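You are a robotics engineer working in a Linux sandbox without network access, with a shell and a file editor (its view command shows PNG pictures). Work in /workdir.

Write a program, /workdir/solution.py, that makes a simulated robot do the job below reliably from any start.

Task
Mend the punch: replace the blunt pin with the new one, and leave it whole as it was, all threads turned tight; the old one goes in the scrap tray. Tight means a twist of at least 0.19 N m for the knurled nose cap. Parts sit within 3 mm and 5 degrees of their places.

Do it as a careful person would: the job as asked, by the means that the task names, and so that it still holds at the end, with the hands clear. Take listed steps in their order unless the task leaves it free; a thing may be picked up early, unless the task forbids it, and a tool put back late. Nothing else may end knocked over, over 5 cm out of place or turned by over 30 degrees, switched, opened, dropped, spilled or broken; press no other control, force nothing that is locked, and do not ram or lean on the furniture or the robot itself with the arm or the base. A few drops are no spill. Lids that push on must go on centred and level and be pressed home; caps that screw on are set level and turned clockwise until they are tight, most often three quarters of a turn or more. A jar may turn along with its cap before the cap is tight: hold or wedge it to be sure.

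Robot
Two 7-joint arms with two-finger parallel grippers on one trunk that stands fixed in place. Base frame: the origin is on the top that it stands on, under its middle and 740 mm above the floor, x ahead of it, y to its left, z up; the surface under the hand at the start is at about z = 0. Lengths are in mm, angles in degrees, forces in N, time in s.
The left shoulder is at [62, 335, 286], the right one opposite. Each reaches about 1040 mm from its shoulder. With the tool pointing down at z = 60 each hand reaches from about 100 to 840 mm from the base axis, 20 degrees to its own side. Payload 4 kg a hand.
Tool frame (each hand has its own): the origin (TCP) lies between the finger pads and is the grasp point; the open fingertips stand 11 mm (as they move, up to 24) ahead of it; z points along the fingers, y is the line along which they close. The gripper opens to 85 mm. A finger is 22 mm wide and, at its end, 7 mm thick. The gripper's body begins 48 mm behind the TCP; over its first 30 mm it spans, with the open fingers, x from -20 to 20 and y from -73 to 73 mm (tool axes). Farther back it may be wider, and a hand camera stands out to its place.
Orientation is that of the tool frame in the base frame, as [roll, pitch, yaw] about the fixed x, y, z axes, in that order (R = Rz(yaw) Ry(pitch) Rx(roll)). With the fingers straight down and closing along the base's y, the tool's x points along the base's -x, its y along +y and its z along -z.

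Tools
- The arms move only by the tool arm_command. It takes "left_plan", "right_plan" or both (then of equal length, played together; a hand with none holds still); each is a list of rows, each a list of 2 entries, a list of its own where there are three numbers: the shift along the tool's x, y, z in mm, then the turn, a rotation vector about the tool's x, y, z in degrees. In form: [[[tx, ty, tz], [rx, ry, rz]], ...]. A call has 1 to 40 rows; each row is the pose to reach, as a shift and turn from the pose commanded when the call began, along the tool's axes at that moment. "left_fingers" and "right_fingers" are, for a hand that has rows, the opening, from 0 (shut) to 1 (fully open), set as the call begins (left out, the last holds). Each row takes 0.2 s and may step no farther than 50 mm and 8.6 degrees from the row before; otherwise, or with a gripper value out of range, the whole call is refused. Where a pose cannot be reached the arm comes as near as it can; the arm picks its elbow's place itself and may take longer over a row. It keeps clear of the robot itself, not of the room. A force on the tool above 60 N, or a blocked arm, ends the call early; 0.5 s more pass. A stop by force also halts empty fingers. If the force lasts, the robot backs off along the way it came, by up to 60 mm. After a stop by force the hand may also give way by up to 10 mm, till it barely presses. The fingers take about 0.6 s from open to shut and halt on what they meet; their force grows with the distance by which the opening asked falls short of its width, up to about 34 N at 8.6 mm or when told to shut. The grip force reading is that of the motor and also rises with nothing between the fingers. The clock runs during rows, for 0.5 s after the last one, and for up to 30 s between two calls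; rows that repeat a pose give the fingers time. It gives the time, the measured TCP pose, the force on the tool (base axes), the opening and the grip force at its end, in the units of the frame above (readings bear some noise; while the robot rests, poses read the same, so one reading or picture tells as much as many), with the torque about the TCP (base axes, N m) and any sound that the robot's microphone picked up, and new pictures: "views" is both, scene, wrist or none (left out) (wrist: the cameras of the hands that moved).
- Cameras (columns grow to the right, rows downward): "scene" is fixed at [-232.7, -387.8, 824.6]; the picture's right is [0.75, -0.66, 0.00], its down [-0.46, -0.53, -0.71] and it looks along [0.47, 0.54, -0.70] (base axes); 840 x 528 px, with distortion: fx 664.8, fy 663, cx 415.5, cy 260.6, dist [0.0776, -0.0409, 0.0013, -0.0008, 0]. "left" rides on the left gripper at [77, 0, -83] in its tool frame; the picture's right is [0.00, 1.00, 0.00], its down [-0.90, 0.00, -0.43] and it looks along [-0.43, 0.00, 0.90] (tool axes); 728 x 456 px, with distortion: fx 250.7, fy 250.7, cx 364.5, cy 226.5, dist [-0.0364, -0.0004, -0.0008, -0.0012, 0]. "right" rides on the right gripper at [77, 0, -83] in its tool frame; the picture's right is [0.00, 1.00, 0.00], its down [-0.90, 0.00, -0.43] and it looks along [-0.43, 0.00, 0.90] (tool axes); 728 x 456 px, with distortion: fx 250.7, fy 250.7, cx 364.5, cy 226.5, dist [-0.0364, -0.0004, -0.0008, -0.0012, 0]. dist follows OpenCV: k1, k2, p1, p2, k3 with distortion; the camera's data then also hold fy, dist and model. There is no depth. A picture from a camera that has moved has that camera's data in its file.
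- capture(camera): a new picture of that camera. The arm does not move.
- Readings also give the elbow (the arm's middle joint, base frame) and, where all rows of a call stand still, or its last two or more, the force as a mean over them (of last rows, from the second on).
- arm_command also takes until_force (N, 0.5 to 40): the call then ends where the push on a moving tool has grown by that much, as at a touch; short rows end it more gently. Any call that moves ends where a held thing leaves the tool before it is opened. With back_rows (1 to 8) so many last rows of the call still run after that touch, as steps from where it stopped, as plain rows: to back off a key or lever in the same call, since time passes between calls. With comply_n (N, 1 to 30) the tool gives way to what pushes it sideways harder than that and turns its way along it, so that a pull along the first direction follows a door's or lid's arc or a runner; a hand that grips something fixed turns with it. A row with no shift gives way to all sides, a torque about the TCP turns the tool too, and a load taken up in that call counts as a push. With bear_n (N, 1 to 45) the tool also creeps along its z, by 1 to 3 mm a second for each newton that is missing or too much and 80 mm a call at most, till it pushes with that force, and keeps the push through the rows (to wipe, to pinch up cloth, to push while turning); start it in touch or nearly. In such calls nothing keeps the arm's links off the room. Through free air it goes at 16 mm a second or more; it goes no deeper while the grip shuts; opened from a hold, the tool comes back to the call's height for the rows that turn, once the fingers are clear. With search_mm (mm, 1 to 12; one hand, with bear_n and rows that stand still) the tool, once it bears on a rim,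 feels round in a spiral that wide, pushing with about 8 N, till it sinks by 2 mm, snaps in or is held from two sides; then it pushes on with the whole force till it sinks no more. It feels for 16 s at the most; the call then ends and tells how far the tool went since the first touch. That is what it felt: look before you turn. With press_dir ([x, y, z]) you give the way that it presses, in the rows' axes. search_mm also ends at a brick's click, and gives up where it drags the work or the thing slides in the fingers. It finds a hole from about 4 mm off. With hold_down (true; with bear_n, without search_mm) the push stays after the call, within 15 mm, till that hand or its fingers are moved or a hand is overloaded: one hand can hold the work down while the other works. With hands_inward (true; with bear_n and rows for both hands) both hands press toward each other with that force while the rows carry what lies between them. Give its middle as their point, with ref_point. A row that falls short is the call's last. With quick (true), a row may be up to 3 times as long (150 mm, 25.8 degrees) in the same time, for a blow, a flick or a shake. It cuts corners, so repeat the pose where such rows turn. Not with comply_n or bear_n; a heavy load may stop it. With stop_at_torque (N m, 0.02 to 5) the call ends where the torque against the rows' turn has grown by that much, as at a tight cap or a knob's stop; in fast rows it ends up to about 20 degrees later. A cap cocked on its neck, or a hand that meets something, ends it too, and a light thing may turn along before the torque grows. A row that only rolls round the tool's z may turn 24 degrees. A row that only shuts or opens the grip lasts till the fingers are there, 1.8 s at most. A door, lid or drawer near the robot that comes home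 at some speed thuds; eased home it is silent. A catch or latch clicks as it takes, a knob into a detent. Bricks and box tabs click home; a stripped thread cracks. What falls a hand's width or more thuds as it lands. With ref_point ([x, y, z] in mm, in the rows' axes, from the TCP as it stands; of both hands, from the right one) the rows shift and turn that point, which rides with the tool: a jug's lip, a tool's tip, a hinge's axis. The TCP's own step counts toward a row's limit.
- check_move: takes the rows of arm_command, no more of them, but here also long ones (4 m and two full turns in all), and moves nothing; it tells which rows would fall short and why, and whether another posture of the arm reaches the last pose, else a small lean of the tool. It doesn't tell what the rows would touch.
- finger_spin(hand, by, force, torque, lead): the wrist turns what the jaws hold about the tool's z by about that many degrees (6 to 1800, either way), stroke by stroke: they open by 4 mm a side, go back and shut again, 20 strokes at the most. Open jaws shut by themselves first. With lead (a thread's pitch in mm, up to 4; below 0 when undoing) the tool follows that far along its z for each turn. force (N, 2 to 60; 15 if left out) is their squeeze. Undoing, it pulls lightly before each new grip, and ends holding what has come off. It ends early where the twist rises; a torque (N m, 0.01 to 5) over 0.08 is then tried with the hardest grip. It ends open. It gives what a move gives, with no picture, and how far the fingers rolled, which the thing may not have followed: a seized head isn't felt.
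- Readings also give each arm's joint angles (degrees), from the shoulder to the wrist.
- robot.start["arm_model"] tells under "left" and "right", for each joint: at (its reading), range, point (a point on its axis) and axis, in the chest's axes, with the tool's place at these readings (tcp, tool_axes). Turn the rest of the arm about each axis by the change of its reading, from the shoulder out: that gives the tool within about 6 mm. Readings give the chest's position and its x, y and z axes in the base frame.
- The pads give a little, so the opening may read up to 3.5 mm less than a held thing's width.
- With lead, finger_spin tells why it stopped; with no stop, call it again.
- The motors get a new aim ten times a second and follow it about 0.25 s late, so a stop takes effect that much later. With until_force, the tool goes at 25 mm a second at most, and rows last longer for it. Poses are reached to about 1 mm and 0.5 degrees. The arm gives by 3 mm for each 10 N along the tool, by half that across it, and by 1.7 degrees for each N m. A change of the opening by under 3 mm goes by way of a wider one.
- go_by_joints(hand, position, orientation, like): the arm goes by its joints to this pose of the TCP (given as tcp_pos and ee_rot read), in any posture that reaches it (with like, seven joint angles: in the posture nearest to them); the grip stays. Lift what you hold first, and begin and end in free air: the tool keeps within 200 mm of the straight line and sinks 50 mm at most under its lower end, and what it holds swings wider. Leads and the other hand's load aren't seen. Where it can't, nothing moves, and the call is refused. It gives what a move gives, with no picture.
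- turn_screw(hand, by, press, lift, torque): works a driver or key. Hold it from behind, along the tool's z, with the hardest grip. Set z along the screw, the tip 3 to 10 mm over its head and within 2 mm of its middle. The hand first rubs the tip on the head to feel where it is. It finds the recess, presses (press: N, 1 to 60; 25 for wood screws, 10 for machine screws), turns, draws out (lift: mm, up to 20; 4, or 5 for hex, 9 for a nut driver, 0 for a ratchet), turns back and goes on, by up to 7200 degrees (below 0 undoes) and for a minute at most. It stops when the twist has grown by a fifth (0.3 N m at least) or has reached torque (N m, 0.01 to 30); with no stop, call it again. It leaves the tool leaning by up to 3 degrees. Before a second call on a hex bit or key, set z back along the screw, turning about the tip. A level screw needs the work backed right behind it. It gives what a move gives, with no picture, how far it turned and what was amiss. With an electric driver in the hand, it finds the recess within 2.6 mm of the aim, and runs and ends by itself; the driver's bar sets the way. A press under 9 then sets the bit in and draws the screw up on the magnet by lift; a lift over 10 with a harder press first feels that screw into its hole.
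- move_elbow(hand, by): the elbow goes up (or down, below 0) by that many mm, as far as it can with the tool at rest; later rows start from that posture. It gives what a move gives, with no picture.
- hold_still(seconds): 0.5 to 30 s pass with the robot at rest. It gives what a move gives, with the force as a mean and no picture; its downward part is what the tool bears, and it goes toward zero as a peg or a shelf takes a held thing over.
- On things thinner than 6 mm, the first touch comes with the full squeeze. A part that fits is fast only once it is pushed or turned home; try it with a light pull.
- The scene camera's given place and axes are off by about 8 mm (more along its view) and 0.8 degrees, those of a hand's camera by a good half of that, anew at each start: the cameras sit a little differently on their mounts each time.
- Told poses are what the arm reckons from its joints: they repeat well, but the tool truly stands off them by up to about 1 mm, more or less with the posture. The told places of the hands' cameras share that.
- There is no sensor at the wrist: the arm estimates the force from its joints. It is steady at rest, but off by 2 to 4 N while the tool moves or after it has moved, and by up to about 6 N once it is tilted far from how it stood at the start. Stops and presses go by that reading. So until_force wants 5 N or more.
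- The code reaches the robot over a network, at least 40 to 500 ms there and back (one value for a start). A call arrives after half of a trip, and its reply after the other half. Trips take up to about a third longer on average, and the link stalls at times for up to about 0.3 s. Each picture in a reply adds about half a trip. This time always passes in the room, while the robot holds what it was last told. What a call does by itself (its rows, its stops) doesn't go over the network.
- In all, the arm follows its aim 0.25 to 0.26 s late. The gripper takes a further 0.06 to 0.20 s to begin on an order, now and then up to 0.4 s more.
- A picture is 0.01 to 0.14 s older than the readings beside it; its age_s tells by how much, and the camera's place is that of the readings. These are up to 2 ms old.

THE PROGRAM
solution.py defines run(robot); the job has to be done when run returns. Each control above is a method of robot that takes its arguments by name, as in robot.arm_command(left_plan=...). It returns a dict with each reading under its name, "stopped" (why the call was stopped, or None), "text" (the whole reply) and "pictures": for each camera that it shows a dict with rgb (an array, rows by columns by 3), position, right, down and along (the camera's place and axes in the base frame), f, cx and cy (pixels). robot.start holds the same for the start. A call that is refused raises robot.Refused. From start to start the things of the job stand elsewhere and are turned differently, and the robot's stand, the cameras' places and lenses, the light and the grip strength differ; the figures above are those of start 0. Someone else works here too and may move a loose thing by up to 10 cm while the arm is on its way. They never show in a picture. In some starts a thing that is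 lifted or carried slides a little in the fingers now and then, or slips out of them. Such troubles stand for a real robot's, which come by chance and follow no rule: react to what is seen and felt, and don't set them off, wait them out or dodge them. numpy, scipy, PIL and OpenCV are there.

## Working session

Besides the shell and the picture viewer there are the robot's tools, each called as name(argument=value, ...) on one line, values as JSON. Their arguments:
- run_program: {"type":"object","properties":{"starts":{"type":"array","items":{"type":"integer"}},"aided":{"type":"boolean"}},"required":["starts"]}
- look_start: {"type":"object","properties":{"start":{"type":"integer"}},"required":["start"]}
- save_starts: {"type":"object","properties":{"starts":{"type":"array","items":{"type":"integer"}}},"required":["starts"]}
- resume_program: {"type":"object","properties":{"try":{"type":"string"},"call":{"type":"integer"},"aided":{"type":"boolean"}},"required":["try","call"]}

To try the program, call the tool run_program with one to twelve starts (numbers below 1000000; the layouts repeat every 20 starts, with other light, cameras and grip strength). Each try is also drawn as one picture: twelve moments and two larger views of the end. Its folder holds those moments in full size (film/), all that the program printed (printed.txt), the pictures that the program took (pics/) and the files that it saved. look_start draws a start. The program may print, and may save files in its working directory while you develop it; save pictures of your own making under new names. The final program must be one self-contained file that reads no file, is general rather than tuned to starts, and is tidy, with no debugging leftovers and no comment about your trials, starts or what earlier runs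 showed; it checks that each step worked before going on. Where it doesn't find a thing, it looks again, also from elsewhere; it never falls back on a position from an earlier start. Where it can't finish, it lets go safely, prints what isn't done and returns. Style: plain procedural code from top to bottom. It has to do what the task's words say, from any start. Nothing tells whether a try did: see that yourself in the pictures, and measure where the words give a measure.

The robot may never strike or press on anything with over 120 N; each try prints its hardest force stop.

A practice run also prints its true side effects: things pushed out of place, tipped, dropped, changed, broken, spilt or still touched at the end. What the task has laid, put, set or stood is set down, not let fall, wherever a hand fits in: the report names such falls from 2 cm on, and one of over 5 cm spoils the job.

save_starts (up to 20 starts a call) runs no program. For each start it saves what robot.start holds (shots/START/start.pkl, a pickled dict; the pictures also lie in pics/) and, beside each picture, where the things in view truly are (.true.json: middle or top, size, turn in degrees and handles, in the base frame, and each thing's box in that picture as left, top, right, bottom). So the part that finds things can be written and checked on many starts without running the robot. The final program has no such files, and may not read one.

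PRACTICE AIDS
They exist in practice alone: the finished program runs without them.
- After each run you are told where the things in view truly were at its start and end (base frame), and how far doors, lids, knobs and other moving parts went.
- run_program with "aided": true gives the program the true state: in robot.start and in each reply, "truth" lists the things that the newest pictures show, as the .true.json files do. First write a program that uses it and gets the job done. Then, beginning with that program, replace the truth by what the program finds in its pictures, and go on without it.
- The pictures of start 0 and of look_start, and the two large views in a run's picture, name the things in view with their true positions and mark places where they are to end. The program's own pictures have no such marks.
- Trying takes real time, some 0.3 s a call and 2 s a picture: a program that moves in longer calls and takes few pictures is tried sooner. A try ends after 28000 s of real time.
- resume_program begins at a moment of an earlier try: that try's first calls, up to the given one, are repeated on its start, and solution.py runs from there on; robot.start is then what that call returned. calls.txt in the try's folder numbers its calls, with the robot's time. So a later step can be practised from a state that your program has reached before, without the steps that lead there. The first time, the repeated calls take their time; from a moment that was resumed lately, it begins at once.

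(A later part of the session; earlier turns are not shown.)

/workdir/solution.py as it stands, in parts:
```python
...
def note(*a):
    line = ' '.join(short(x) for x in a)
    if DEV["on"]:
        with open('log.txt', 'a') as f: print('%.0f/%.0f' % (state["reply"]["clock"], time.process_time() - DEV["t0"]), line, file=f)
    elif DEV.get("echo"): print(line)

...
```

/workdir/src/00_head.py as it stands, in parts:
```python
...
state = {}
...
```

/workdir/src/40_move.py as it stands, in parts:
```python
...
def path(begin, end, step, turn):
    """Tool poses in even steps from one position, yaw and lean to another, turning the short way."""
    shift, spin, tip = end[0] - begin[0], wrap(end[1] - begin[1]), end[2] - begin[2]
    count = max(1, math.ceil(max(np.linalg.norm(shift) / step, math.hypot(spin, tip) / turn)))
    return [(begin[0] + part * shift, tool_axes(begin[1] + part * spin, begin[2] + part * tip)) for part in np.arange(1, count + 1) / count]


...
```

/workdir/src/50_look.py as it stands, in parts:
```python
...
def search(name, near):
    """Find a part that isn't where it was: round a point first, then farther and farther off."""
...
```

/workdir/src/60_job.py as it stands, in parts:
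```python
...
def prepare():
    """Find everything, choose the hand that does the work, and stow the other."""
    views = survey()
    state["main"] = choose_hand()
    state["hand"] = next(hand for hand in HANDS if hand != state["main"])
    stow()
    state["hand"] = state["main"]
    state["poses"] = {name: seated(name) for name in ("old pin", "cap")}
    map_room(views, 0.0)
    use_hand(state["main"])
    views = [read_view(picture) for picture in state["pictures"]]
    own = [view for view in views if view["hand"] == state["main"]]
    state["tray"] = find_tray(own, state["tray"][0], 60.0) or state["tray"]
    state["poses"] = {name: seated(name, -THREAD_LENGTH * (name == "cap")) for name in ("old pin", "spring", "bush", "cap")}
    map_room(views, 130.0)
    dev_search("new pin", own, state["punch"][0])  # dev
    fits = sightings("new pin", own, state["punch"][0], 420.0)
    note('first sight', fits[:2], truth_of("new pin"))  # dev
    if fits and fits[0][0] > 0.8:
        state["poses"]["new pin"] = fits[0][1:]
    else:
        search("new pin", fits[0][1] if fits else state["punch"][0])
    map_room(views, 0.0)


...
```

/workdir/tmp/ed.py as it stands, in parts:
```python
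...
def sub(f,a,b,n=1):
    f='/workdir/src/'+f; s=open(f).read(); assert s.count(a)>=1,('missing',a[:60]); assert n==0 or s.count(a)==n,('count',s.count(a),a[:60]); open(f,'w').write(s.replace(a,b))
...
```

```bash
cd /workdir && cat src/20_parts.py src/30_room.py
```

```text
# ---------------------------------------------------------------- loose parts, as solids of revolution

@functools.lru_cache
def template(name):
    """A part's edges from its middle along its axis, to the side and toward the eye: points, directions, and weights by the eye's angle.

    A pin's sides count against it where they run on past its ends, as those of a rim or a board do.
    """
    part = PARTS[name]
    stations, radii = np.array(part["profile"], float).T
    rows = []
    for station, sign in itertools.product(np.arange(2.0, stations[-1] - 1.0, 4.0), (-1.0, 1.0)):
        radius = np.interp(station, stations, radii)
        rows.append((station, sign * radius, 0.0, 0.2, sign * (np.interp(station + 0.2, stations, radii) - radius), 0.0, 1.0))
    for (station, radius), angle in itertools.product(part["rims"], np.arange(16) * math.pi / 8):
        rows.append((station, radius * math.cos(angle), radius * math.sin(angle), 0.0, -math.sin(angle), math.cos(angle), 1.0))
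    if "pin" in name:
        rows += [(station, side, 0.0, 1.0, 0.0, 0.0, -1.0) for station in (-14.0, -10.0, -6.0, 86.0, 90.0, 94.0) for side in (-6.0, 6.0)]
    points, tangents, weights = np.split(np.array(rows), [3, 6], axis=1)
    angles = np.radians(np.arange(0.0, 181.0, 5.0))[:, None, None]
    probes = points[:, None] + np.array([1.5, 3.0, 6.0, 10.0, 15.0, 22.0, 32.0, 45.0])[:, None] * np.stack([np.cos(angles), 0.0 * angles, np.sin(angles)], -1)
    inside = np.hypot(probes[..., 1], probes[..., 2]) < np.interp(probes[..., 0], stations, radii, 0.0, 0.0) - 0.5
    return np.float32(points - [stations[-1] / 2.0, 0.0, 0.0]), np.float32(unit(tangents)), np.float32(weights[:, 0] * ~inside.any(2))


def outline(name, view, middles, axes):
    """For each of some poses of a part, the pixels of its edges, their directions there and their weights."""
    points, tangents, weights = template(name)
    toward = unit(view["position"] - middles)
    side = unit(np.cross(toward + 1e-4, axes))
    frames = np.float32(np.stack([axes, side, np.cross(axes, side)], 1))
    places = np.float32(middles)[:, None] + points @ frames
    pixels = project(view, places)
    angles = np.degrees(np.arccos(np.clip((toward * axes).sum(1), -1.0, 1.0)))
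    return pixels, project(view, places + tangents @ frames) - pixels, weights[np.round(angles / 5.0).astype(int)]


def match(name, views, middles, axes):
    """How well a part's edges, its colour and the ground round it agree with the views, for each of some poses."""
    middles, axes = np.broadcast_arrays(np.atleast_2d(middles), np.atleast_2d(axes))
    total, seen = 0.0, 0.0
    for view in views:
        pixels, runs, weights = outline(name, view, middles, axes)
        weights = weights / np.maximum(weights, 0.0).sum(1, keepdims=True)
        edges, free, (x, y) = sample(view["edges"], pixels), sample(view["free"], pixels), np.moveaxis(runs, -1, 0)
        agreement = (edges[..., 0] * (y * y - x * x) - edges[..., 1] * 2.0 * x * y) / (x * x + y * y + 1e-6)
        colour, outward = view[PARTS[name]["colour"]], pixels - project(view, middles)[:, None]
        if "pin" in name:
            outward = np.stack([y, -x], -1) * np.sign(outward[..., :1] * y[..., None] - outward[..., 1:] * x[..., None])
            contrast = sample(colour, pixels - 4.0 * outward) + sample(view["ground"], pixels + 7.0 * outward) - free
        else:
            contrast = sample(colour, pixels - 0.15 * outward) - sample(colour, pixels + 0.6 * outward) - 0.4 * free
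        total += (weights * np.where(weights < 0.0, np.maximum(agreement, 0.0), agreement + 0.5 * contrast)).sum(1)
        seen += (np.maximum(weights, 0.0) * free).sum(1)
    return total / np.maximum(seen, 0.6 * len(views))


def settled(name, middles, axes):
    """The nearest poses in which a part stands or lies on the ground."""
    part = PARTS[name]
    standing, droop = np.abs(axes[..., 2:]) > 0.7, math.radians(part["droop"])
    axes = np.where(standing, np.sign(axes[..., 2:]) * UP, unit(axes * [1.0, 1.0, 0.0]) * math.cos(droop) - UP * math.sin(droop))
    heights = floor_height(middles)[..., None] + np.where(standing, part["length"] / 2.0, part["lying"])
    return np.concatenate([middles[..., :2], heights], -1), axes


def evolve(name, views, middles, axes, spreads):
    """The best score and pose that are bred from some poses by smaller and smaller chance changes.

    A pose at rest and the right way up is preferred, and one view alone counts less than several.
    """
    length, chance = PARTS[name]["length"], np.random.default_rng(0)
    for spread in spreads:
        afloat = middles[:, 2] - settled(name, middles, axes)[0][:, 2]
        scores = match(name, views, middles, axes) - 0.05 * (afloat != 0.0) + 0.1 * np.minimum(afloat, 0.0) - 0.1 * (axes[:, 2] < -0.7)
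        parents = np.resize(np.argsort(-scores)[:12], 241)
        noise = chance.normal(0.0, spread, (7, 241, 1)) * (np.arange(241) > 0)[:, None]
        middles = middles[parents] + np.hstack(noise[:3]) + noise[3] * axes[parents] * length / 25.0
        axes = unit(axes[parents] + np.hstack(noise[4:]) * 2.0 / length)
        axes[1::7] *= -1.0
        middles[1::2], axes[1::2] = settled(name, middles[1::2], axes[1::2])
    return scores.max() * (1.0 if len(views) > 1 else 0.6), middles[0], axes[0]


def best_near(name, views, point):
    """A rough fit round a point: the best standing poses and the best lying ones, as two starts for a closer search."""
    length, chance = PARTS[name]["length"], np.random.default_rng(0)
    standing = grid(point, 10.0, 1.25, 0.0).reshape(-1, 3)
    angles, along, across = chance.uniform([0.0, -length / 2.5, -7.0], [2.0 * math.pi, length / 2.5, 7.0], (int(25 * length), 3)).T
    level = np.column_stack([np.cos(angles), np.sin(angles), 0.0 * angles])
    lying = point + along[:, None] * level + across[:, None] * np.cross(level, UP)
    return [evolve(name, views, *settled(name, middles, axes), (2.0, 1.0, 0.0)) for middles, axes in ((standing, UP + 0.0 * standing), (lying, level))]


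def likely_points(name, views, near, half):
    """Free places where a patch of a part's colour shows."""
    plane = grid(near, half, 3.0, 0.0)
    evidence = np.maximum(*[share(views, PARTS[name]["colour"], plane + UP * height) for height in (10.0, 25.0)])
    evidence = ndimage.gaussian_filter(evidence, 2.0) - 0.8 * ndimage.gaussian_filter(evidence, 12.0)
    cells = np.argwhere((evidence == ndimage.maximum_filter(evidence, 9)) & (evidence > 0.1))
    points = plane[tuple(cells.T)][np.argsort(-evidence[tuple(cells.T)])]
    free = (room_clearance(points + 90.0 * UP) > 4.0) & (solid_clearance(points + 50.0 * UP, name) > 0.0) & (points[:, 0] > -50.0)
    return points[free][:50]


def has_room(name, middle, axis):
    """Whether a pose keeps a part out of all other things."""
    points = along_part(name, middle, axis, 7)[1:-1]
    return min(solid_clearance(points, name).min(), room_clearance(points).min()) > 2.0


def refined(name, views, fit):
    """The best fit that can be bred from a rough one."""
    return evolve(name, views, fit[1][None], fit[2][None], (4.0, 3.0, 2.0, 2.0, 1.0, 1.0, 0.5, 0.5, 0.25, 0.0))


def sightings(name, views, near, half, guesses=()):
    """The poses within a square, or near some guessed fits, in which a part may show, as (score, middle, axis) and the best first."""
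    rough = []
    for point in likely_points(name, views, near, half):
        facing = facing_views(views, at(point, floor_height(point) + 15.0))
        rough += [(fit, facing) for fit in best_near(name, facing, point) if has_room(name, *fit[1:])] if facing else []
    rough = sorted(rough, key=lambda entry: -entry[0][0])[:6] + [(fit, facing_views(views, fit[1])) for fit in guesses]
    fits = [refined(name, facing, fit) if facing else fit for fit, facing in rough]
    return sorted((fit for fit in fits if has_room(name, *fit[1:])), key=lambda fit: -fit[0])


def facing_views(views, point):
    """The three nearest views that have a point in their picture with nothing known before it."""
    views = [view for view in views if sample(view["free"], project(view, point)) > 0.5 and in_sight(point, view["position"])]
    return sorted(views, key=lambda view: apart(view["position"], point))[:3]


def confirm_part(name, view, half):
    """Make a loose part's pose exact from a close view; False if it isn't about where it was."""
    middle, axis = state["poses"][name]
    for reach, pitch, swing in ((half, half / 8.0, 4.0), (1.5, 0.3, 1.0)):
        spins = Rotation.from_euler("z", swing * np.arange(-3, 4)[:, None] * (abs(axis[2]) < 0.9), degrees=True)
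        middles = grid(middle, reach, pitch, middle[2]).reshape(-1, 3)
        score, middle, axis = max(((scores.max(), middles[scores.argmax()], turned) for turned in np.unique(spins.apply(axis), axis=0)
                                   for scores in [match(name, [view], middles, turned)]), key=lambda fit: fit[0])
    note('confirm', name, score, middle, axis, 'shift', middle - state["poses"][name][0], truth_of(name))  # dev
    if score > 0.45:
        state["poses"][name] = middle, axis
    return score > 0.45


# ---------------------------------------------------------------- clearance

def within(points, place, half_length, half_width):
    """Whether points lie over a rectangle that is given by its middle and turn."""
    offsets = points - place[0]
    return (np.abs(offsets @ heading(place[1])) < half_length) & (np.abs(offsets @ heading(place[1] + 90.0)) < half_width)


def floor_height(points):
    """The height of the punch's block or plate, the tray's floor or the table under points."""
    return 24.0 * within(points, state["punch"], 32.0, 28.0) + 12.0 * within(points, state["punch"], 60.0, 45.0) + 4.0 * within(points, state["tray"], 63.0, 48.0)


def map_room(views, least):
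    """Keep a field of distances to all that stands about, has no model of its own and is of some least height."""
    heights, cells = height_map(views), grid(MAP_CENTRE, MAP_HALF, MAP_PITCH, 0.0)
    modelled = (cells[..., 0] < 125.0) | within(cells, state["punch"], 95.0, 80.0) | within(cells, state["tray"], 115.0, 85.0)
    for name, pose in state["poses"].items():
        for point in along_part(name, *pose, 9):
            modelled |= np.linalg.norm((cells - point)[..., :2], axis=2) < 16.0
    heights[modelled] = 0.0
    blobs, count = ndimage.label(heights > 0)
    slight = (np.bincount(blobs.ravel()) * MAP_PITCH ** 2 < 400.0) | (ndimage.maximum(heights, blobs, np.arange(count + 1)) < least)
    heights[slight[blobs]] = 0.0
    beside = {level: cv2.distanceTransform((heights < level).astype(np.uint8), cv2.DIST_L2, 5) * MAP_PITCH for level in MAP_LEVELS[1:]}
    state["room"] = np.dstack([np.min([np.maximum(distance, height - level) for level, distance in beside.items()], 0)
                               for height in np.arange(0.0, 440.0, MAP_PITCH).tolist()]).astype(np.float16)
    state["bare"] = share(views, "table", cells)


def map_cells(points):
    """The map's indices for an array of points."""
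    corner = at(MAP_CENTRE, MAP_HALF) - MAP_HALF
    return tuple(np.clip(np.round((points - corner) / MAP_PITCH).astype(int), 0, np.array(state["room"].shape) - 1).T)


def room_clearance(points):
    return state["room"][map_cells(points)].astype(float)


def wall_clearance(points):
    """How far the outermost of some points is inside the table's edges, at each of which a wall may stand."""
    edges = state["edges"]
    return min(edges["ahead"] - points[:, 0].max(), points[:, 0].min() - REAR_LIMIT, edges["left"] - points[:, 1].max(), edges["right"] + points[:, 1].min())


def solid_clearance(points, skip=None):
    """For each point, about how far it is from the robot's stand, the punch, the tray and the parts."""
    punch, (tray, turn) = state["punch"], state["tray"]
    boxes = [(*punch, 60.0, 45.0, 0.0, 12.0), (*punch, 34.0, 30.0, 0.0, 36.0), (np.array([-20.0, 0.0, 0.0]), 0.0, 90.0, 27.0, 83.0, 108.0)]
    for sign in (-1.0, 1.0):
        boxes.append((tray + sign * 63.0 * heading(turn), turn, 2.5, 50.0, 0.0, 28.0))
        boxes.append((tray + sign * 48.0 * heading(turn + 90.0), turn, 65.0, 2.5, 0.0, 28.0))
    rods = [(punch[0], UP, 15.0, 76.0), (np.zeros(3), UP, 49.0, 83.0), (105.0 * UP, np.array([-0.26, 0.0, 0.966]), 25.0, 700.0)]
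    rods += [(at(SHOULDER[hand], 0.0), UP, 58.0, 340.0) for hand in HANDS]
    rods += [(along_part(name, *pose)[0], pose[1], PARTS[name]["radius"], PARTS[name]["length"]) for name, pose in state["poses"].items() if name != skip]
    distances = []
    for middle, angle, length, width, low, high in boxes:
        offset = points - middle
        distances.append(np.max([np.abs(offset @ heading(angle)) - length, np.abs(offset @ heading(angle + 90.0)) - width, low - offset[:, 2], offset[:, 2] - high], 0))
    for foot, axis, radius, length in rods:
        along = (points - foot) @ axis
        distances.append(np.max([np.linalg.norm(points - foot - along[:, None] * axis, axis=1) - radius, -along, along - length], 0))
    return np.min(distances, 0)


@functools.lru_cache
def hand_points(gap):
    """Points all over the fingers, palm, camera and wrist, in the tool frame."""
    half, tip = min(gap, FULL_GAP) / 2.0, fingertip(min(gap, FULL_GAP))
    blocks = [((-11, 11), (half, half + 8), (tip - 10, tip), 8), ((-11, 11), (half, half + 14), (tip - 42, tip - 10), 11),
              ((-19, 19), (half, half + 33), (-48, tip - 42), 13), ((-20, 20), (0, 60 + 0.36 * half), (-98, -48), 14),
              ((-56, -30), (0, 18), (-125, -80), 18), ((38, 102), (0, 15), (-126, -80), 16), ((38, 84), (0, 47), (-175, -136), 16),
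              ((-38, 38), (0, 38), (-240, -98), 20), ((-50, 50), (0, 50), (-360, -240), 26)]
    points = []
    for *spans, pitch in blocks:
        block = np.stack(np.meshgrid(*[np.linspace(low, high, math.ceil((high - low) / pitch) + 1) for low, high in spans]), -1)
        block[1:-1, 1:-1, 1:-1] = np.nan
        points.append(block[~np.isnan(block[..., 0])])
    points = np.concatenate(points)
    return np.concatenate([points, points * [1.0, -1.0, 1.0]])


def held_points():
    """Points all over the held part, in the tool frame."""
    name, middle, axis = state["held"]
    across = np.array([0.0, 1.0, 0.0]), np.cross(axis, [0.0, 1.0, 0.0])
    profile = np.array(PARTS[name]["profile"], float).T
    stations = np.r_[profile[0], np.linspace(0.0, profile[0, -1], 6)]
    return np.array([middle + (station - profile[0, -1] / 2.0) * axis + np.interp(station, *profile) * (math.cos(angle) * across[0] + math.sin(angle) * across[1])
                     for station in stations for angle in np.arange(8) * math.pi / 4])


def slack():
    """How much lower than it was gripped the held part may hang after sliding in the fingers."""
    return 0.3 * PARTS[state["held"][0]]["length"]


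def hang(axes, gap):
    """The height of the lowest point of the hand and what it holds, over the TCP."""
    local = np.concatenate([hand_points(round(gap)), held_points()]) if state["held"] else hand_points(round(gap))
    return (local @ axes[2]).min()


def in_sight(point, eye, skip=None):
    """Whether nothing known stands between a place and a point."""
    line = np.linspace(point, eye, 30)[2:]
    return solid_clearance(line, skip).min() > 0.0 and room_clearance(line[line[:, 2] > 60.0]).min(initial=1.0) > 0.0


def clearance(hand, poses, gap, skip=None, load=False):
    """The least room round a hand and its forearm, and with load round what it holds, over some poses of the tool."""
    local = hand_points(round(gap))
    points = np.concatenate([position + local @ axes.T for position, axes in poses])
    lowest = points[np.tile(local[:, 2] < -30.0, len(poses)), 2].min()
    if load and state["held"]:
        carried = np.concatenate([position + held_points() @ axes.T for position, axes in poses])
        points = np.concatenate([points, carried, carried - slack() * UP])
    wrists = [position - WRIST_LENGTH * axes[:, 2] for position, axes in poses]
    forearm = np.concatenate([np.linspace(wrist, elbow_places(hand, wrist)[0], 6) for wrist in wrists])
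    round_forearm = min(room_clearance(forearm).min(), wall_clearance(forearm)) - 60.0
    return min(room_clearance(points).min(), solid_clearance(points, skip).min(), wall_clearance(points), lowest, round_forearm)


def elbow_places(hand, wrist):
    """Where the elbow may be for a place of the wrist: its highest place first, then those a little lower round its circle."""
    reach = np.linalg.norm(wrist - SHOULDER[hand])
    line = (wrist - SHOULDER[hand]) / reach
    along = min(UPPER_ARM, (UPPER_ARM ** 2 - FOREARM ** 2 + reach ** 2) / (2.0 * reach))
    upward = unit(UP - line[2] * line)
    circle = SHOULDER[hand] + along * line + math.sqrt(UPPER_ARM ** 2 - along ** 2) * CIRCLE @ [upward, np.cross(line, upward)]
    return circle[circle[:, 2] > circle[0, 2] - ELBOW_SAG]


def strain(hand, position, axes):
    """How near a pose is to the ends of the arm's reach, of its wrist's bend and roll and of its elbow's room; infinite beyond them."""
    wrist = position - WRIST_LENGTH * axes[:, 2]
    reach, outward = np.linalg.norm(wrist - SHOULDER[hand]), bearing(wrist - SHOULDER[hand])
    if not 250.0 < reach < 715.0:
        return math.inf
    elbows = elbow_places(hand, wrist)
    forearm, elbow_room = wrist - elbows[0], max(state["edges"][hand] - 35.0, 500.0) - (SIDE[hand] * elbows[:, 1]).max()
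    bend = math.degrees(math.atan2(forearm @ heading(outward), -forearm[2]) - math.atan2(axes[:, 2] @ heading(outward), -axes[2, 2]))
    if not 4.0 < bend < 118.0 or elbow_room < 0.0 or elbows[:, 0].min() < REAR_LIMIT + 35.0:
        return math.inf
    roll = abs(wrap(yaw_and_lean(axes)[0] - bearing(position - SHOULDER[hand])))
    return sum(max(0.0, excess) for excess in (0.6 * (285.0 - reach), 0.3 * (reach - 600.0), 25.0 - bend, 0.5 * (roll - 120.0), 50.0 - elbow_room))
```

```bash
cd /workdir && cat src/40_move.py src/50_look.py; cat build.py; cat tmp/ev.sh tmp/tr.sh
```

```text
# ---------------------------------------------------------------- moving

def measured(hand):
    reply = state["reply"]
    return np.array(reply[hand + "_tcp_pos"], float), Rotation.from_euler("xyz", reply[hand + "_ee_rot"], degrees=True).as_matrix()


def finger_gap():
    return state["reply"][state["hand"] + "_finger_gap"]


def aim():
    """The position, yaw and lean that the working hand was last sent to."""
    position, axes = state["aim"][state["hand"]]
    return (position, *yaw_and_lean(axes))


def path(begin, end, step, turn):
    """Tool poses in even steps from one position, yaw and lean to another, turning the short way."""
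    shift, spin, tip = end[0] - begin[0], wrap(end[1] - begin[1]), end[2] - begin[2]
    count = max(1, math.ceil(max(np.linalg.norm(shift) / step, math.hypot(spin, tip) / turn)))
    return [(begin[0] + part * shift, tool_axes(begin[1] + part * spin, begin[2] + part * tip)) for part in np.arange(1, count + 1) / count]


def as_rows(poses):
    start, axes = state["aim"][state["hand"]]
    return [[(axes.T @ (position - start)).tolist(), Rotation.from_matrix(axes.T @ turned).as_rotvec(degrees=True).tolist()] for position, turned in poses]


def play(poses, **options):
    """Send the working hand through poses; False if it was stopped or fell short."""
    hand = state["hand"]
    dev_drop(poses, options)  # dev
    state["reply"] = state["robot"].arm_command(**{hand + "_plan": as_rows(poses)}, **options)
    note_move(hand, poses, options)  # dev
    arrived = not state["reply"]["stopped"] and "bear_n" not in options and np.linalg.norm(measured(hand)[0] - poses[-1][0]) < 6.0
    state["aim"][hand] = poses[-1] if arrived else measured(hand)
    if state["held"]:
        if not arrived:
            state["reply"] = state["robot"].hold_still(seconds=0.7)
        if finger_gap() < state["width"] - 6.0:
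            raise Dropped()
    return arrived


def move(position=None, yaw=None, lean=None, step=35.0, turn=7.5, **options):
    """Move the working hand in a straight line; what is left out stays as it is."""
    goal = [old if new is None else new for old, new in zip(aim(), (position, yaw, lean))]
    poses = path(aim(), goal, step, turn)
    return all(play(poses[first:first + 40], **options) for first in range(0, len(poses), 40))


def glide(position=None, yaw=None, lean=None):
    """Move through free air, and learn from the reading what the arm's aim really is."""
    if not move(position, yaw, lean) and ("blocked" in str(state["reply"]["stopped"]) or not move(position, yaw, lean, until_force=15)):
        raise Stuck("the arm didn't get where it was sent")
    position, axes = state["aim"][state["hand"]]
    state["aim"][state["hand"]] = (position + measured(state["hand"])[0]) / 2.0, axes


def feel_to(position, force=7.0):
    """Move slowly to a position; False if the hand touched something on the way."""
    return move(position, step=4.0, until_force=force)


def set_fingers(gap):
    play([state["aim"][state["hand"]]] * 3, **{state["hand"] + "_fingers": min(gap / FULL_GAP, 1.0)})


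def roll(angle, pace=22.0, height=None, gap=None, **options):
    """Set the fingers, then turn the hand about its own axis, anticlockwise seen from above, and end at a height; False if it was stopped."""
    position, axes = state["aim"][state["hand"]]
    count = math.ceil(abs(angle) / pace)
    poses = [(position, axes @ Rotation.from_euler("z", -angle * row / count, degrees=True).as_matrix()) for row in range(1, count + 1)]
    if height is not None:
        poses.append((at(position, height), poses[-1][1]))
    if gap is not None:
        poses, options[state["hand"] + "_fingers"] = [(position, axes)] * 3 + poses, gap / FULL_GAP
    return play(poses, **options)


def raise_elbow():
    """Bring the elbow back up if the arm has swung it down toward the table."""
    hand = state["hand"]
    position, axes = measured(hand)
    height = state["reply"][hand + "_elbow"][2]
    sag = elbow_places(hand, position - WRIST_LENGTH * axes[:, 2])[0, 2] - height
    if sag > ELBOW_SAG and height < 600.0:
        state["reply"] = state["robot"].move_elbow(hand=hand, by=sag - 5.0)
        note('  elbow', sag, state["reply"][hand + "_elbow"], state["reply"][hand + "_joint angles"])  # dev


def in_reach(waypoints):
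    """Whether the arm says that it can follow the working hand through some waypoints."""
    poses = [pose for begin, end in zip([aim()] + waypoints, waypoints) for pose in path(begin, end, 90.0, 25.0)]
    verdict = state["robot"].check_move(**{state["hand"] + "_plan": as_rows(poses[:39] + poses[-1:])})["text"]
    note('route', waypoints[-1], verdict[22:110]) if 'short' in verdict else None  # dev
    return "short" not in verdict


def route(position, yaw, lean):
    """Waypoints up, across and down to a pose, at the lowest height that is clear and in reach; or None.

    The hand turns with no more than a slight lean, which keeps the wrist from flipping over.
    """
    hand, (start, yaw0, lean0) = state["hand"], aim()
    out0, out1 = bearing(start - SHOULDER[hand]), bearing(position - SHOULDER[hand])
    spin = wrap(yaw - out1) - wrap(yaw0 - out0) + wrap(out1 - out0)
    slight0, slight1 = (lean0, lean) if abs(spin) < 20.0 else np.clip([lean0, lean], -25.0, 25.0)
    lowest = min(hang(tool_axes(yaw, each), finger_gap()) for each in (lean0, slight0, slight1, lean))
    for height in SAFE_HEIGHT - lowest + np.array([0.0, 30.0, 60.0, 100.0, 140.0, 190.0, 240.0, 300.0]):
        top, over = at(start, max(height, start[2])), at(position, max(height, position[2]))
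        across = [(top + part * (over - top), yaw0 + part * spin, slight0 + part * (slight1 - slight0)) for part in np.linspace(0.0, 1.0, int(abs(spin) // 100.0) + 2)]
        waypoints = [(top, yaw0, lean0)] + across + [(over, yaw, lean)]
        poses = [pose for begin, end in zip(waypoints, waypoints[1:]) for pose in path(begin, end, 20.0, 12.0)]
        if all(strain(hand, *pose) < math.inf for pose in poses) and clearance(hand, poses, finger_gap(), load=True) > 14.0:
            waypoints.append((position, yaw, lean))
            return waypoints if in_reach(waypoints) else None
    return None


def travel(waypoints):
    for position, yaw, lean in waypoints:
        start, yaw0, lean0 = aim()
        if np.linalg.norm(position - start) > 2.0 or abs(wrap(yaw - yaw0)) + abs(lean - lean0) > 1.0:
            glide(position, yaw, lean)
            raise_elbow()


def ranked(options, gap, skip=None, load=False):
    """The best few of (cost, hand, position, yaw, lean, way in), with strain and lack of room added to the cost."""
    costed = [(cost + strain(hand, position, tool_axes(yaw, lean)), hand, position, yaw, lean, way) for cost, hand, position, yaw, lean, way in options]
    best = []
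    for cost, hand, position, yaw, lean, way in sorted(costed, key=lambda option: option[0]):
        if cost == math.inf or len(best) == 10 and cost > best[-1][0]:
            break
        room = clearance(hand, [(position + part * way, tool_axes(yaw, lean)) for part in (0.0, 0.3, 0.6, 1.0)], gap, skip, load)
        if room > 1.5:
            best = sorted(best + [(cost + 120.0 / min(room, 20.0), hand, position, yaw, lean, way)], key=lambda option: option[0])[:10]
    return best


def approach(best):
    """Travel to the way in of the first ranked option that can be reached; its position, yaw and lean, or None."""
    for hand in dict.fromkeys(option[1] for option in best):
        use_hand(hand)
        for afresh in (False, True):
            if afresh or abs(state["reply"][hand + "_joint angles"][4]) > 110.0:
                go_home()
            for cost, _, position, yaw, lean, way in (option for option in best if option[1] == hand):
                waypoints = route(position + way, yaw, lean)
                if waypoints:
                    note('approach', hand, cost, position, yaw, lean)  # dev
                    travel(waypoints)
                    return position, yaw, lean
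    return None


def turning_cost(hand, yaw):
    """The price of changing hands or of turning the working one to a yaw, and of not using the main hand."""
    return (0.03 * abs(wrap(yaw - aim()[1])) if hand == state["hand"] else 25.0) + (0.0 if hand == state["main"] else 35.0)


def take_posture(place, lean, joints):
    """Go by the joints to a place (x, y to the hand's own side, z), in the posture nearest to some joint angles.

    Where the arm finds no way, it tries again from nearer and higher, with the elbow raised.
    """
    hand, robot = state["hand"], state["robot"]
    goal = np.array(place) * [1.0, SIDE[hand], 1.0]
    for _ in range(4):
        try:
            state["reply"] = robot.go_by_joints(hand=hand, position=goal.tolist(), orientation=[180.0, -lean, 0.0], like=joints)
        except robot.Refused:
            note('REFUSED posture', hand, np.round(state["reply"][hand + "_joint angles"]).astype(int))  # dev
            state["reply"] = robot.move_elbow(hand=hand, by=100.0)
            move((aim()[0] + goal) / 2.0 + 60.0 * UP)
        else:
            state["aim"][hand] = measured(hand)
            note('  posture', hand, state["aim"][hand][0], np.round(state["reply"][hand + "_joint angles"]).astype(int), state["reply"][hand + "_elbow"], state["reply"]["stopped"])  # dev
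            return
    raise Stuck("the arm finds no way to its usual posture")


def go_home():
    """Raise the working hand, at an easy distance from its shoulder, and take it to its own side in the arm's usual posture."""
    hand, (position, yaw, lean) = state["hand"], aim()
    if position[2] < 345.0:
        move(at(position, max(position[2], 220.0)))
        reach = np.clip(apart(position, SHOULDER[hand]), 200.0, 470.0)
        move(at(SHOULDER[hand], 350.0) + reach * heading(bearing(position - SHOULDER[hand])), yaw, 0.0)
    take_posture((480.0, 260.0, 350.0), 0.0, [10.0, 20.0, 0.0, 85.0, 0.0, 75.0, -10.0])


def stow():
    """Lift the working hand from its home to where it is out of the other arm's way, with the elbow tucked in."""
    take_posture((520.0, 300.0, 640.0), 60.0, [4.0, -14.0, 0.0, 86.0, 0.0, 49.0, -4.0])


def use_hand(hand):
    """Make a hand the working one, with the other stowed and its own camera calibrated."""
    if hand != state["hand"]:
        go_home()
        stow()
        state["hand"] = hand
        go_home()
    if hand not in state["mount"]:
        calibrate()
    state["punch"] = state["punch by"].get(hand, state["punch"])


# ---------------------------------------------------------------- looking

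def take_picture():
    hand = state["hand"]
    reply = state["robot"].capture(camera=hand)
    note_picture(hand, reply)  # dev
    return dict(new_view(hand, reply["pictures"][hand], finger_gap()), idx=len(DEV["meta"]) - 1)  # dev
    return new_view(hand, reply["pictures"][hand], finger_gap())


def look():
    return read_view(take_picture())


def pictures_round(point, offsets):
    """Pictures of a point from up to three sides, with the TCP at some offsets toward the camera's side."""
    hand, pictures = state["hand"], []
    outward = bearing(point - SHOULDER[hand])
    for side in (100.0, 0.0, -100.0):
        for offset in offsets:
            options = [(0.3 * height + 0.4 * abs(swing), hand, at(point, height) + offset * heading(outward + side + swing), outward + side + swing, 0.0, 0.0 * UP)
                       for height in (178.0, 215.0, 270.0, 340.0) for swing in (0.0, -20.0, 20.0)]
            if approach(ranked(options, finger_gap())):
                pictures.append(take_picture())
    return pictures


def views_round(point, offset=20.0):
    """Views of a point from several sides; from the other hand if the working one is empty and doesn't get them."""
    views = [read_view(picture) for picture in pictures_round(point, (offset,))]
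    other = next(hand for hand in HANDS if hand != state["hand"])
    if len(views) < 2 and not state["held"] and apart(point, SHOULDER[other]) < 680.0:
        use_hand(other)
        views = [read_view(picture) for picture in pictures_round(point, (offset,))]
    return views


def calibrate():
    """Find how the working hand's camera sits on its mount, and where this arm meets the punch's axis."""
    hand, pictures = state["hand"], []
    state["mount"][hand] = np.zeros(6)
    for offsets in ((-55.0, 5.0), (-80.0, -25.0)):
        pictures += pictures_round(state["punch"][0], offsets)
        fit = fit_mount(pictures, state["punch"][0])
        note('calibrate', hand, len(pictures), fit, truth_of('cap'))  # dev
        if fit:
            state["mount"][hand], state["punch by"][hand] = fit[0], fit[1:]
            state["pictures"] += pictures
            return
    raise Stuck("the screws of the punch's plate don't show")


def sweep(places):
    """Pictures from high over the working hand's side of the table, at (x, y to that side, lean)."""
    pictures = []
    for x, y, lean in places:
        glide(np.array([x, SIDE[state["hand"]] * y, 350.0]), 0.0, lean)
        pictures.append(take_picture())
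    return pictures


def survey():
    """Look over the table with both hands, and find the punch, the tray and the table's edges."""
    for hand in HANDS:
        state["hand"] = hand
        set_fingers(FULL_GAP)
        glide(at(aim()[0], max(aim()[0][2], 350.0)))
    for hand in HANDS if measured("left")[0][1] + measured("right")[0][1] > 0 else HANDS[::-1]:
        state["hand"] = hand
        go_home()
    if DEV.get("only home"): raise Stuck("HOME OK")  # dev
    for places in (((480, 260, 0), (480, 20, 25), (420, 20, 0), (240, 20, 0), (370, 260, -10)), ((560, 260, 25), (560, 60, 0), (330, 60, 15), (330, 290, -15))):
        for hand in HANDS:
            state["hand"] = hand
            pictures = sweep(places)
            state["hue"].setdefault(hand, table_hue(pictures))
            state["pictures"] += pictures
            glide(np.array([450.0, SIDE[hand] * 300.0, 350.0]), 0.0, 0.0)
        views = [read_view(picture) for picture in state["pictures"]]
        punch, state["tray"] = find_punch(views), find_tray(views, MAP_CENTRE, MAP_HALF)
        if punch is not None and state["tray"]:
            state["punch"], state["edges"] = (punch, state["tray"][1]), find_edges(views)
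            note('edges', *state["edges"].values())  # dev
            return views
    raise Stuck("the punch or the scrap tray isn't in sight")


def seated(name, rise=0.0):
    """The pose of a part that is set on the punch."""
    return at(state["punch"][0], PARTS[name]["seat"] + rise), UP


def on_punch(name):
    return name in state["poses"] and apart(state["poses"][name][0], state["punch"][0]) < 28.0 and state["poses"][name][0][2] > 80.0


def stack_top():
    """The height of the punch with what is on it."""
    return max([76.0] + [state["poses"][name][0][2] + PARTS[name]["length"] / 2.0 for name in state["poses"] if on_punch(name)])


def in_tray(name):
    """Whether both ends of a part are inside the scrap tray and low down."""
    ends = along_part(name, *state["poses"][name])
    return within(ends, state["tray"], 66.0, 51.0).all() and ends[:, 2].max() < 27.0


def find_seated(name, views):
    """Note a part as seated on the punch if it shows there, and no better higher up; False if not."""
    shifts = np.array(list(itertools.product((-1.2, 0.0, 1.2), (-1.2, 0.0, 1.2), np.arange(-3.0, 30.0, 0.5))))
    scores = match(name, views, seated(name)[0] + shifts, UP) - 0.1 * (shifts[:, 2] > 5.0)
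    shown = scores.max() > (0.3 if "pin" in name else 0.45) and shifts[scores.argmax(), 2] <= 5.0
    note('on punch', name, scores.max(), shifts[scores.argmax(), 2], truth_of(name))  # dev
    if shown:
        state["poses"][name] = seated(name)
    return shown


def find_askew(name, views):
    """Note the pose of a part that is caught high or askew on the punch; False if it doesn't show there."""
    chance = np.random.default_rng(0)
    axes = unit(UP + chance.normal(0.0, [0.25, 0.25, 0.0], (3000, 3)))
    middles = at(state["punch"][0], stack_top()) + chance.uniform(-0.5, 0.6, (3000, 1)) * PARTS[name]["length"] * axes
    score, middle, axis = evolve(name, views, middles, axes, (3.0, 2.0, 2.0, 1.0, 1.0, 0.5, 0.5, 0.25, 0.0))
    shown = score > (0.45 if "pin" in name else 0.6) and middle[2] > 80.0
    note('askew', name, score, middle, axis, truth_of(name))  # dev
    if shown:
        state["poses"][name] = middle, axis
    return shown


def loose_parts():
    return [name for name in state["poses"] if not on_punch(name) and not in_tray(name)]


def missing(name, view):
    """Whether a picture shows that a loose part has gone from its place."""
    middle, axis = state["poses"][name]
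    shown = sample(view["free"], outline(name, view, middle[None], axis[None])[0]).mean() > 0.9
    if not shown or apart(middle, view["position"]) > 260.0 or not in_sight(middle, view["position"], name):
        return False
    score = match(name, [view], grid(middle, 5.0, 0.8, middle[2]).reshape(-1, 3), axis).max()
    note('  still', name, score, truth_of(name))  # dev
    return score < 0.35


def all_in_place(view):
    """Check the loose parts against a picture and search for those that have gone; False if any had."""
    gone = [(name, state["poses"].pop(name)[0]) for name in loose_parts() if missing(name, view)]
    for name, near in gone:
        search(name, near)
    return not gone


def search(name, near):
    """Find a part that isn't where it was: round a point first, then farther and farther off."""
    state["poses"].pop(name, None)
    if not state["held"]:
        set_fingers(FULL_GAP)
    punch, tried = state["punch"][0], []
    spots = [punch] + [punch + reach * heading(angle) for reach in (230.0, 460.0) for angle in (90.0, -90.0, 0.0, 45.0, -45.0, 135.0, -135.0)]
    for spot in [at(near, 0.0)] + [spot for spot in spots if spot[0] > -30.0 and apart(spot, near) > 60.0]:
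        views = views_round(spot)
        if dev_search(name, views, spot): return  # dev
        if len(views) > 1 and apart(spot, state["tray"][0]) < 130.0:
            state["tray"] = find_tray(views, state["tray"][0], 120.0) or state["tray"]
        seat_free = not any(on_punch(other) and PARTS[other]["seat"] == PARTS[name]["seat"] for other in PARTS)
        if len(views) > 1 and apart(spot, punch) < 90.0 and (seat_free and find_seated(name, views) or find_askew(name, views)):
            return
        for fit in sightings(name, views, spot, 300.0)[:2] if views else []:
            note('sighting', name, fit, truth_of(name))  # dev
            distant = apart(fit[1], spot) > 70.0
            if fit[0] < 0.5 or distant and any(apart(fit[1], other[1]) < 20.0 for other in tried):
                continue
            if distant:
                closer = views_round(fit[1])
                fit = (sightings(name, closer, fit[1], 60.0, [fit]) + [(0.0, *fit[1:])])[0] if len(closer) > 1 else fit
                note('  closer', name, fit, truth_of(name))  # dev
            tried.append(fit)
            if fit[0] > 0.72:
                state["poses"][name] = fit[1:]
                return
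    best = max(tried, key=lambda fit: fit[0], default=[0.0])
    if best[0] < 0.55:
        raise Stuck("the %s isn't in sight" % name)
    state["poses"][name] = best[1:]


def check_tray():
    """Look at the tray from where the hand is; False if it has been moved."""
    middle, turn = state["tray"]
    seen = find_tray([look()], middle, 45.0)
    return bool(seen) and apart(seen[0], middle) < 16.0 and abs(wrap(2.0 * (seen[1] - turn))) < 30.0


def locate_tray():
    """Find the tray anew from above."""
    for spot in (state["tray"][0], (state["tray"][0] + state["punch"][0]) / 2.0):
        seen = find_tray(views_round(spot, -40.0), state["tray"][0], 210.0)
        if seen:
            state["tray"] = seen
            return
    raise Stuck("the scrap tray isn't in sight")


import glob,sys
src=''.join(open(f).read() for f in sorted(glob.glob('/workdir/src/[0-9]*.py')))
if 'final' in sys.argv:
    src=''.join(l for l in src.splitlines(True) if not l.rstrip().endswith('# dev'))
else:
    src+=open('/workdir/src/dev.py').read()
open('/workdir/solution.py','w').write(src)
compile(src,'solution.py','exec'); print(len(src.splitlines()),'lines')
#!/bin/bash
# short event view of a run's log
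grep -v '  mv\|  pic\|  still\|  elbow\|approach\|route\|turned\| tray (\|true pose' /workdir/runs/$1/log.txt | sed 's/ yaw -\?[0-9.]*$//; s/^\([0-9]*\)\/[0-9]*/\1/' | cut -c1-${2:-150}
#!/bin/bash
# troubles only
for d in /workdir/runs/$1; do r=$(basename $d); echo "## $r"; bash /workdir/tmp/ev.sh $r ${2:-150} | awk '/=====/{next} /calibrate|first sight/{next} /SEARCH new pin/ && !s {s=1; next} /confirm/{ if ($0 ~ /pin/) sc=$5; else sc=$4; if (sc>0.6) next} /on punch/{ if ($0 ~ /pin/) sc=$6; else sc=$5; if (sc>0.45) next} / fit /{ n=split($0,a,/[][ ]+/); if (a[n-1]<3 && a[n-1]>-3) next} /in tray/{ if ($4>0.75) next} /down/{next} {print}'; done
```

```bash
cd /workdir && python - <<'E'
import sys; sys.path.insert(0,'tmp')
from ed import *
sub('src/60_job.py','''search("new pin", fits[0][1] if fits else state["punch"][0])''','''search("new pin", fits[0][1] if fits and fits[0][0] > 0.65 else state["punch"][0])''')
E
grep -n 'search("new pin"' src/60_job.py; cat tmp/ed.py | head -20; ls runs | tail -15
```

```text
429:    dev_search("new pin", own, state["punch"][0])  # dev
435:        search("new pin", fits[0][1] if fits else state["punch"][0])
import re
def sub(f,a,b,n=1):
    f='/workdir/src/'+f; s=open(f).read(); assert s.count(a)>=1,('missing',a[:60]); assert n==0 or s.count(a)==n,('count',s.count(a),a[:60]); open(f,'w').write(s.replace(a,b))
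def func(f,name,new):
    f='/workdir/src/'+f; s=open(f).read()
    m=re.search(r'^(@[^\n]*\n)?def %s\(.*?(?=^\S|\Z)'%name,s,re.S|re.M) 
    i=s.index('def %s('%name); j=s.index('\n',i)
    k=re.search(r'^\S',s[j:],re.M); e=j+k.start() if k else len(s)
    open(f,'w').write(s[:i]+(new.strip('\n')+'\n\n\n' if new.strip() else '')+s[e:])
039_start508
039_start509
039_start511
040_start431
040_start440
040_start441
040_start442
040_start443
040_start444
040_start445
040_start446
040_start447
040_start448
040_start449
040_start450Traceback (most recent call last):
  File "<stdin>", line 3, in <module>
  File "/workdir/tmp/ed.py", line 3, in sub
    f='/workdir/src/'+f; s=open(f).read(); assert s.count(a)>=1,('missing',a[:60]); assert n==0 or s.count(a)==n,('count',s.count(a),a[:60]); open(f,'w').write(s.replace(a,b))
                           ~~~~^^^
FileNotFoundError: [Errno 2] No such file or directory: '/workdir/src/src/60_job.py'
```

```bash
cd /workdir && python - <<'E'
import sys; sys.path.insert(0,'tmp')
from ed import *
sub('60_job.py','''search("new pin", fits[0][1] if fits else state["punch"][0])''','''search("new pin", fits[0][1] if fits and fits[0][0] > 0.65 else state["punch"][0])''')
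sub('40_move.py','''for cost, _, position, yaw, lean, way in (option for option in best if option[1] == hand):''','''for position, yaw, lean, way in (option[2:] for option in best if option[1] == hand):''')
sub('40_move.py','''note('approach', hand, cost, position, yaw, lean)''','''note('approach', hand, position, yaw, lean)''')
E
python build.py final && python tmp/chk.py; grep -n -i 'dev\b\|DEV\|note(\|truth\|open(\|start [0-9]' solution.py; grep -n '#' solution.py | grep -v -- '-----'; awk '{ if (length($0)>160) n++ } END {print n " lines over 160"}' solution.py; tail -c 400 solution.py | cat -A | tail -4; md5sum solution.py; cp solution.py tmp/final_041.py
```

```text
1531 lines
undefined set()
unused ['run'] []
32:# Each part is a solid of revolution. Its pose is its middle and the axis from its foot to its top.
33:#   profile, rims: (distance from the foot, radius) of its outline and of its visible circles; one listed twice counts double
34:#   lying, droop: the height of its middle and its slope when it lies
35:#   grips, bite: how far from its middle it may be gripped, the best first, and how far the fingertips pass that place
36:#   width, opening: the finger gap on it and round it
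37:#   seat: the height of its middle when it is set on the punch
6 lines over 160
    glide(at(aim()[0], 260.0))$
    print("The punch is mended and the old pin is in the scrap tray.")$
$
$
a472a034f6e64aa23e2068f5d98c4116  solution.py
```

```bash
cd /workdir && awk '{ if (length($0)>150) print FILENAME":"FNR": "length($0)": "$0 }' src/[0-9]*.py | grep -v '# dev$'; python -m pyflakes solution.py 2>&1 | head; python -m pycodestyle --max-line-length=160 solution.py 2>&1 | head
```

```text
src/10_see.py:32: 154:     view.update(hand=hand, told=(np.array(picture["position"], float), told), tool=measured(hand), gap=gap, load=[held_points()] if state["held"] else [])
src/10_see.py:50: 159:     values = np.concatenate([sample(tones(view["rgb"], 1.5), project(mounted(view, np.zeros(6)), grid((330, 0), 250, 8, 0))).reshape(-1, 3) for view in views])
src/10_see.py:62: 160:     pad = [(x, y, z) for x in (-12.0, 12.0) for y, z in ((half - 0.5, tip + 1.5), (half + 9.0, tip + 1.5), (half - 0.5, tip - 40.0), (half + 17.0, tip - 30.0))]
src/10_see.py:109: 164:     view.update(steel=odd * ((yellow < 0.2) & (yellow > -0.5) & (np.abs(red) < 0.25) & (light > -1.2)), dark=odd * (masks["red"] | (light < -0.5) & (yellow < 0.3)))
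src/20_parts.py:21: 158:     probes = points[:, None] + np.array([1.5, 3.0, 6.0, 10.0, 15.0, 22.0, 32.0, 45.0])[:, None] * np.stack([np.cos(angles), 0.0 * angles, np.sin(angles)], -1)
src/20_parts.py:92: 151:     return [evolve(name, views, *settled(name, middles, axes), (2.0, 1.0, 0.0)) for middles, axes in ((standing, UP + 0.0 * standing), (lying, level))]
src/30_room.py:11: 162:     return 24.0 * within(points, state["punch"], 32.0, 28.0) + 12.0 * within(points, state["punch"], 60.0, 45.0) + 4.0 * within(points, state["tray"], 63.0, 48.0)
src/30_room.py:44: 157:     return min(edges["ahead"] - points[:, 0].max(), points[:, 0].min() - REAR_LIMIT, edges["left"] - points[:, 1].max(), edges["right"] + points[:, 1].min())
src/30_room.py:56: 154:     rods += [(along_part(name, *pose)[0], pose[1], PARTS[name]["radius"], PARTS[name]["length"]) for name, pose in state["poses"].items() if name != skip]
src/30_room.py:60: 168:         distances.append(np.max([np.abs(offset @ heading(angle)) - length, np.abs(offset @ heading(angle + 90.0)) - width, low - offset[:, 2], offset[:, 2] - high], 0))
src/30_room.py:90: 162:     return np.array([middle + (station - profile[0, -1] / 2.0) * axis + np.interp(station, *profile) * (math.cos(angle) * across[0] + math.sin(angle) * across[1])
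src/40_move.py:27: 155:     return [[(axes.T @ (position - start)).tolist(), Rotation.from_matrix(axes.T @ turned).as_rotvec(degrees=True).tolist()] for position, turned in poses]
src/40_move.py:113: 167:         across = [(top + part * (over - top), yaw0 + part * spin, slight0 + part * (slight1 - slight0)) for part in np.linspace(0.0, 1.0, int(abs(spin) // 100.0) + 2)]
src/40_move.py:132: 152:     costed = [(cost + strain(hand, position, tool_axes(yaw, lean)), hand, position, yaw, lean, way) for cost, hand, position, yaw, lean, way in options]
src/50_look.py:21: 163:             options = [(0.3 * height + 0.4 * abs(swing), hand, at(point, height) + offset * heading(outward + side + swing), outward + side + swing, 0.0, 0.0 * UP)
src/50_look.py:72: 160:     for places in (((480, 260, 0), (480, 20, 25), (420, 20, 0), (240, 20, 0), (370, 260, -10)), ((560, 260, 25), (560, 60, 0), (330, 60, 15), (330, 290, -15))):
src/60_job.py:61: 160:         cost = lean_price(level * 0.7) + abs(offset) if name == "old pin" else min(lean_price(upright), 150.0 + lean_price(level)) + 8.0 * offsets.index(offset)
src/60_job.py:246: 158:         options = [(20.0 * abs(math.sin(math.radians(swing))) + 0.5 * abs(level + tilt) + 0.1 * abs(tilt), hand, *setting(middle, turn + swing, level + tilt))
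src/60_job.py:463: 158:             distance, neighbour = min(((apart(state["poses"][other][0], place), other) for other in loose_parts() if other != name), default=(math.inf, None))
python3.13: No module named pyflakes
python3.13: No module named pycodestyle
```

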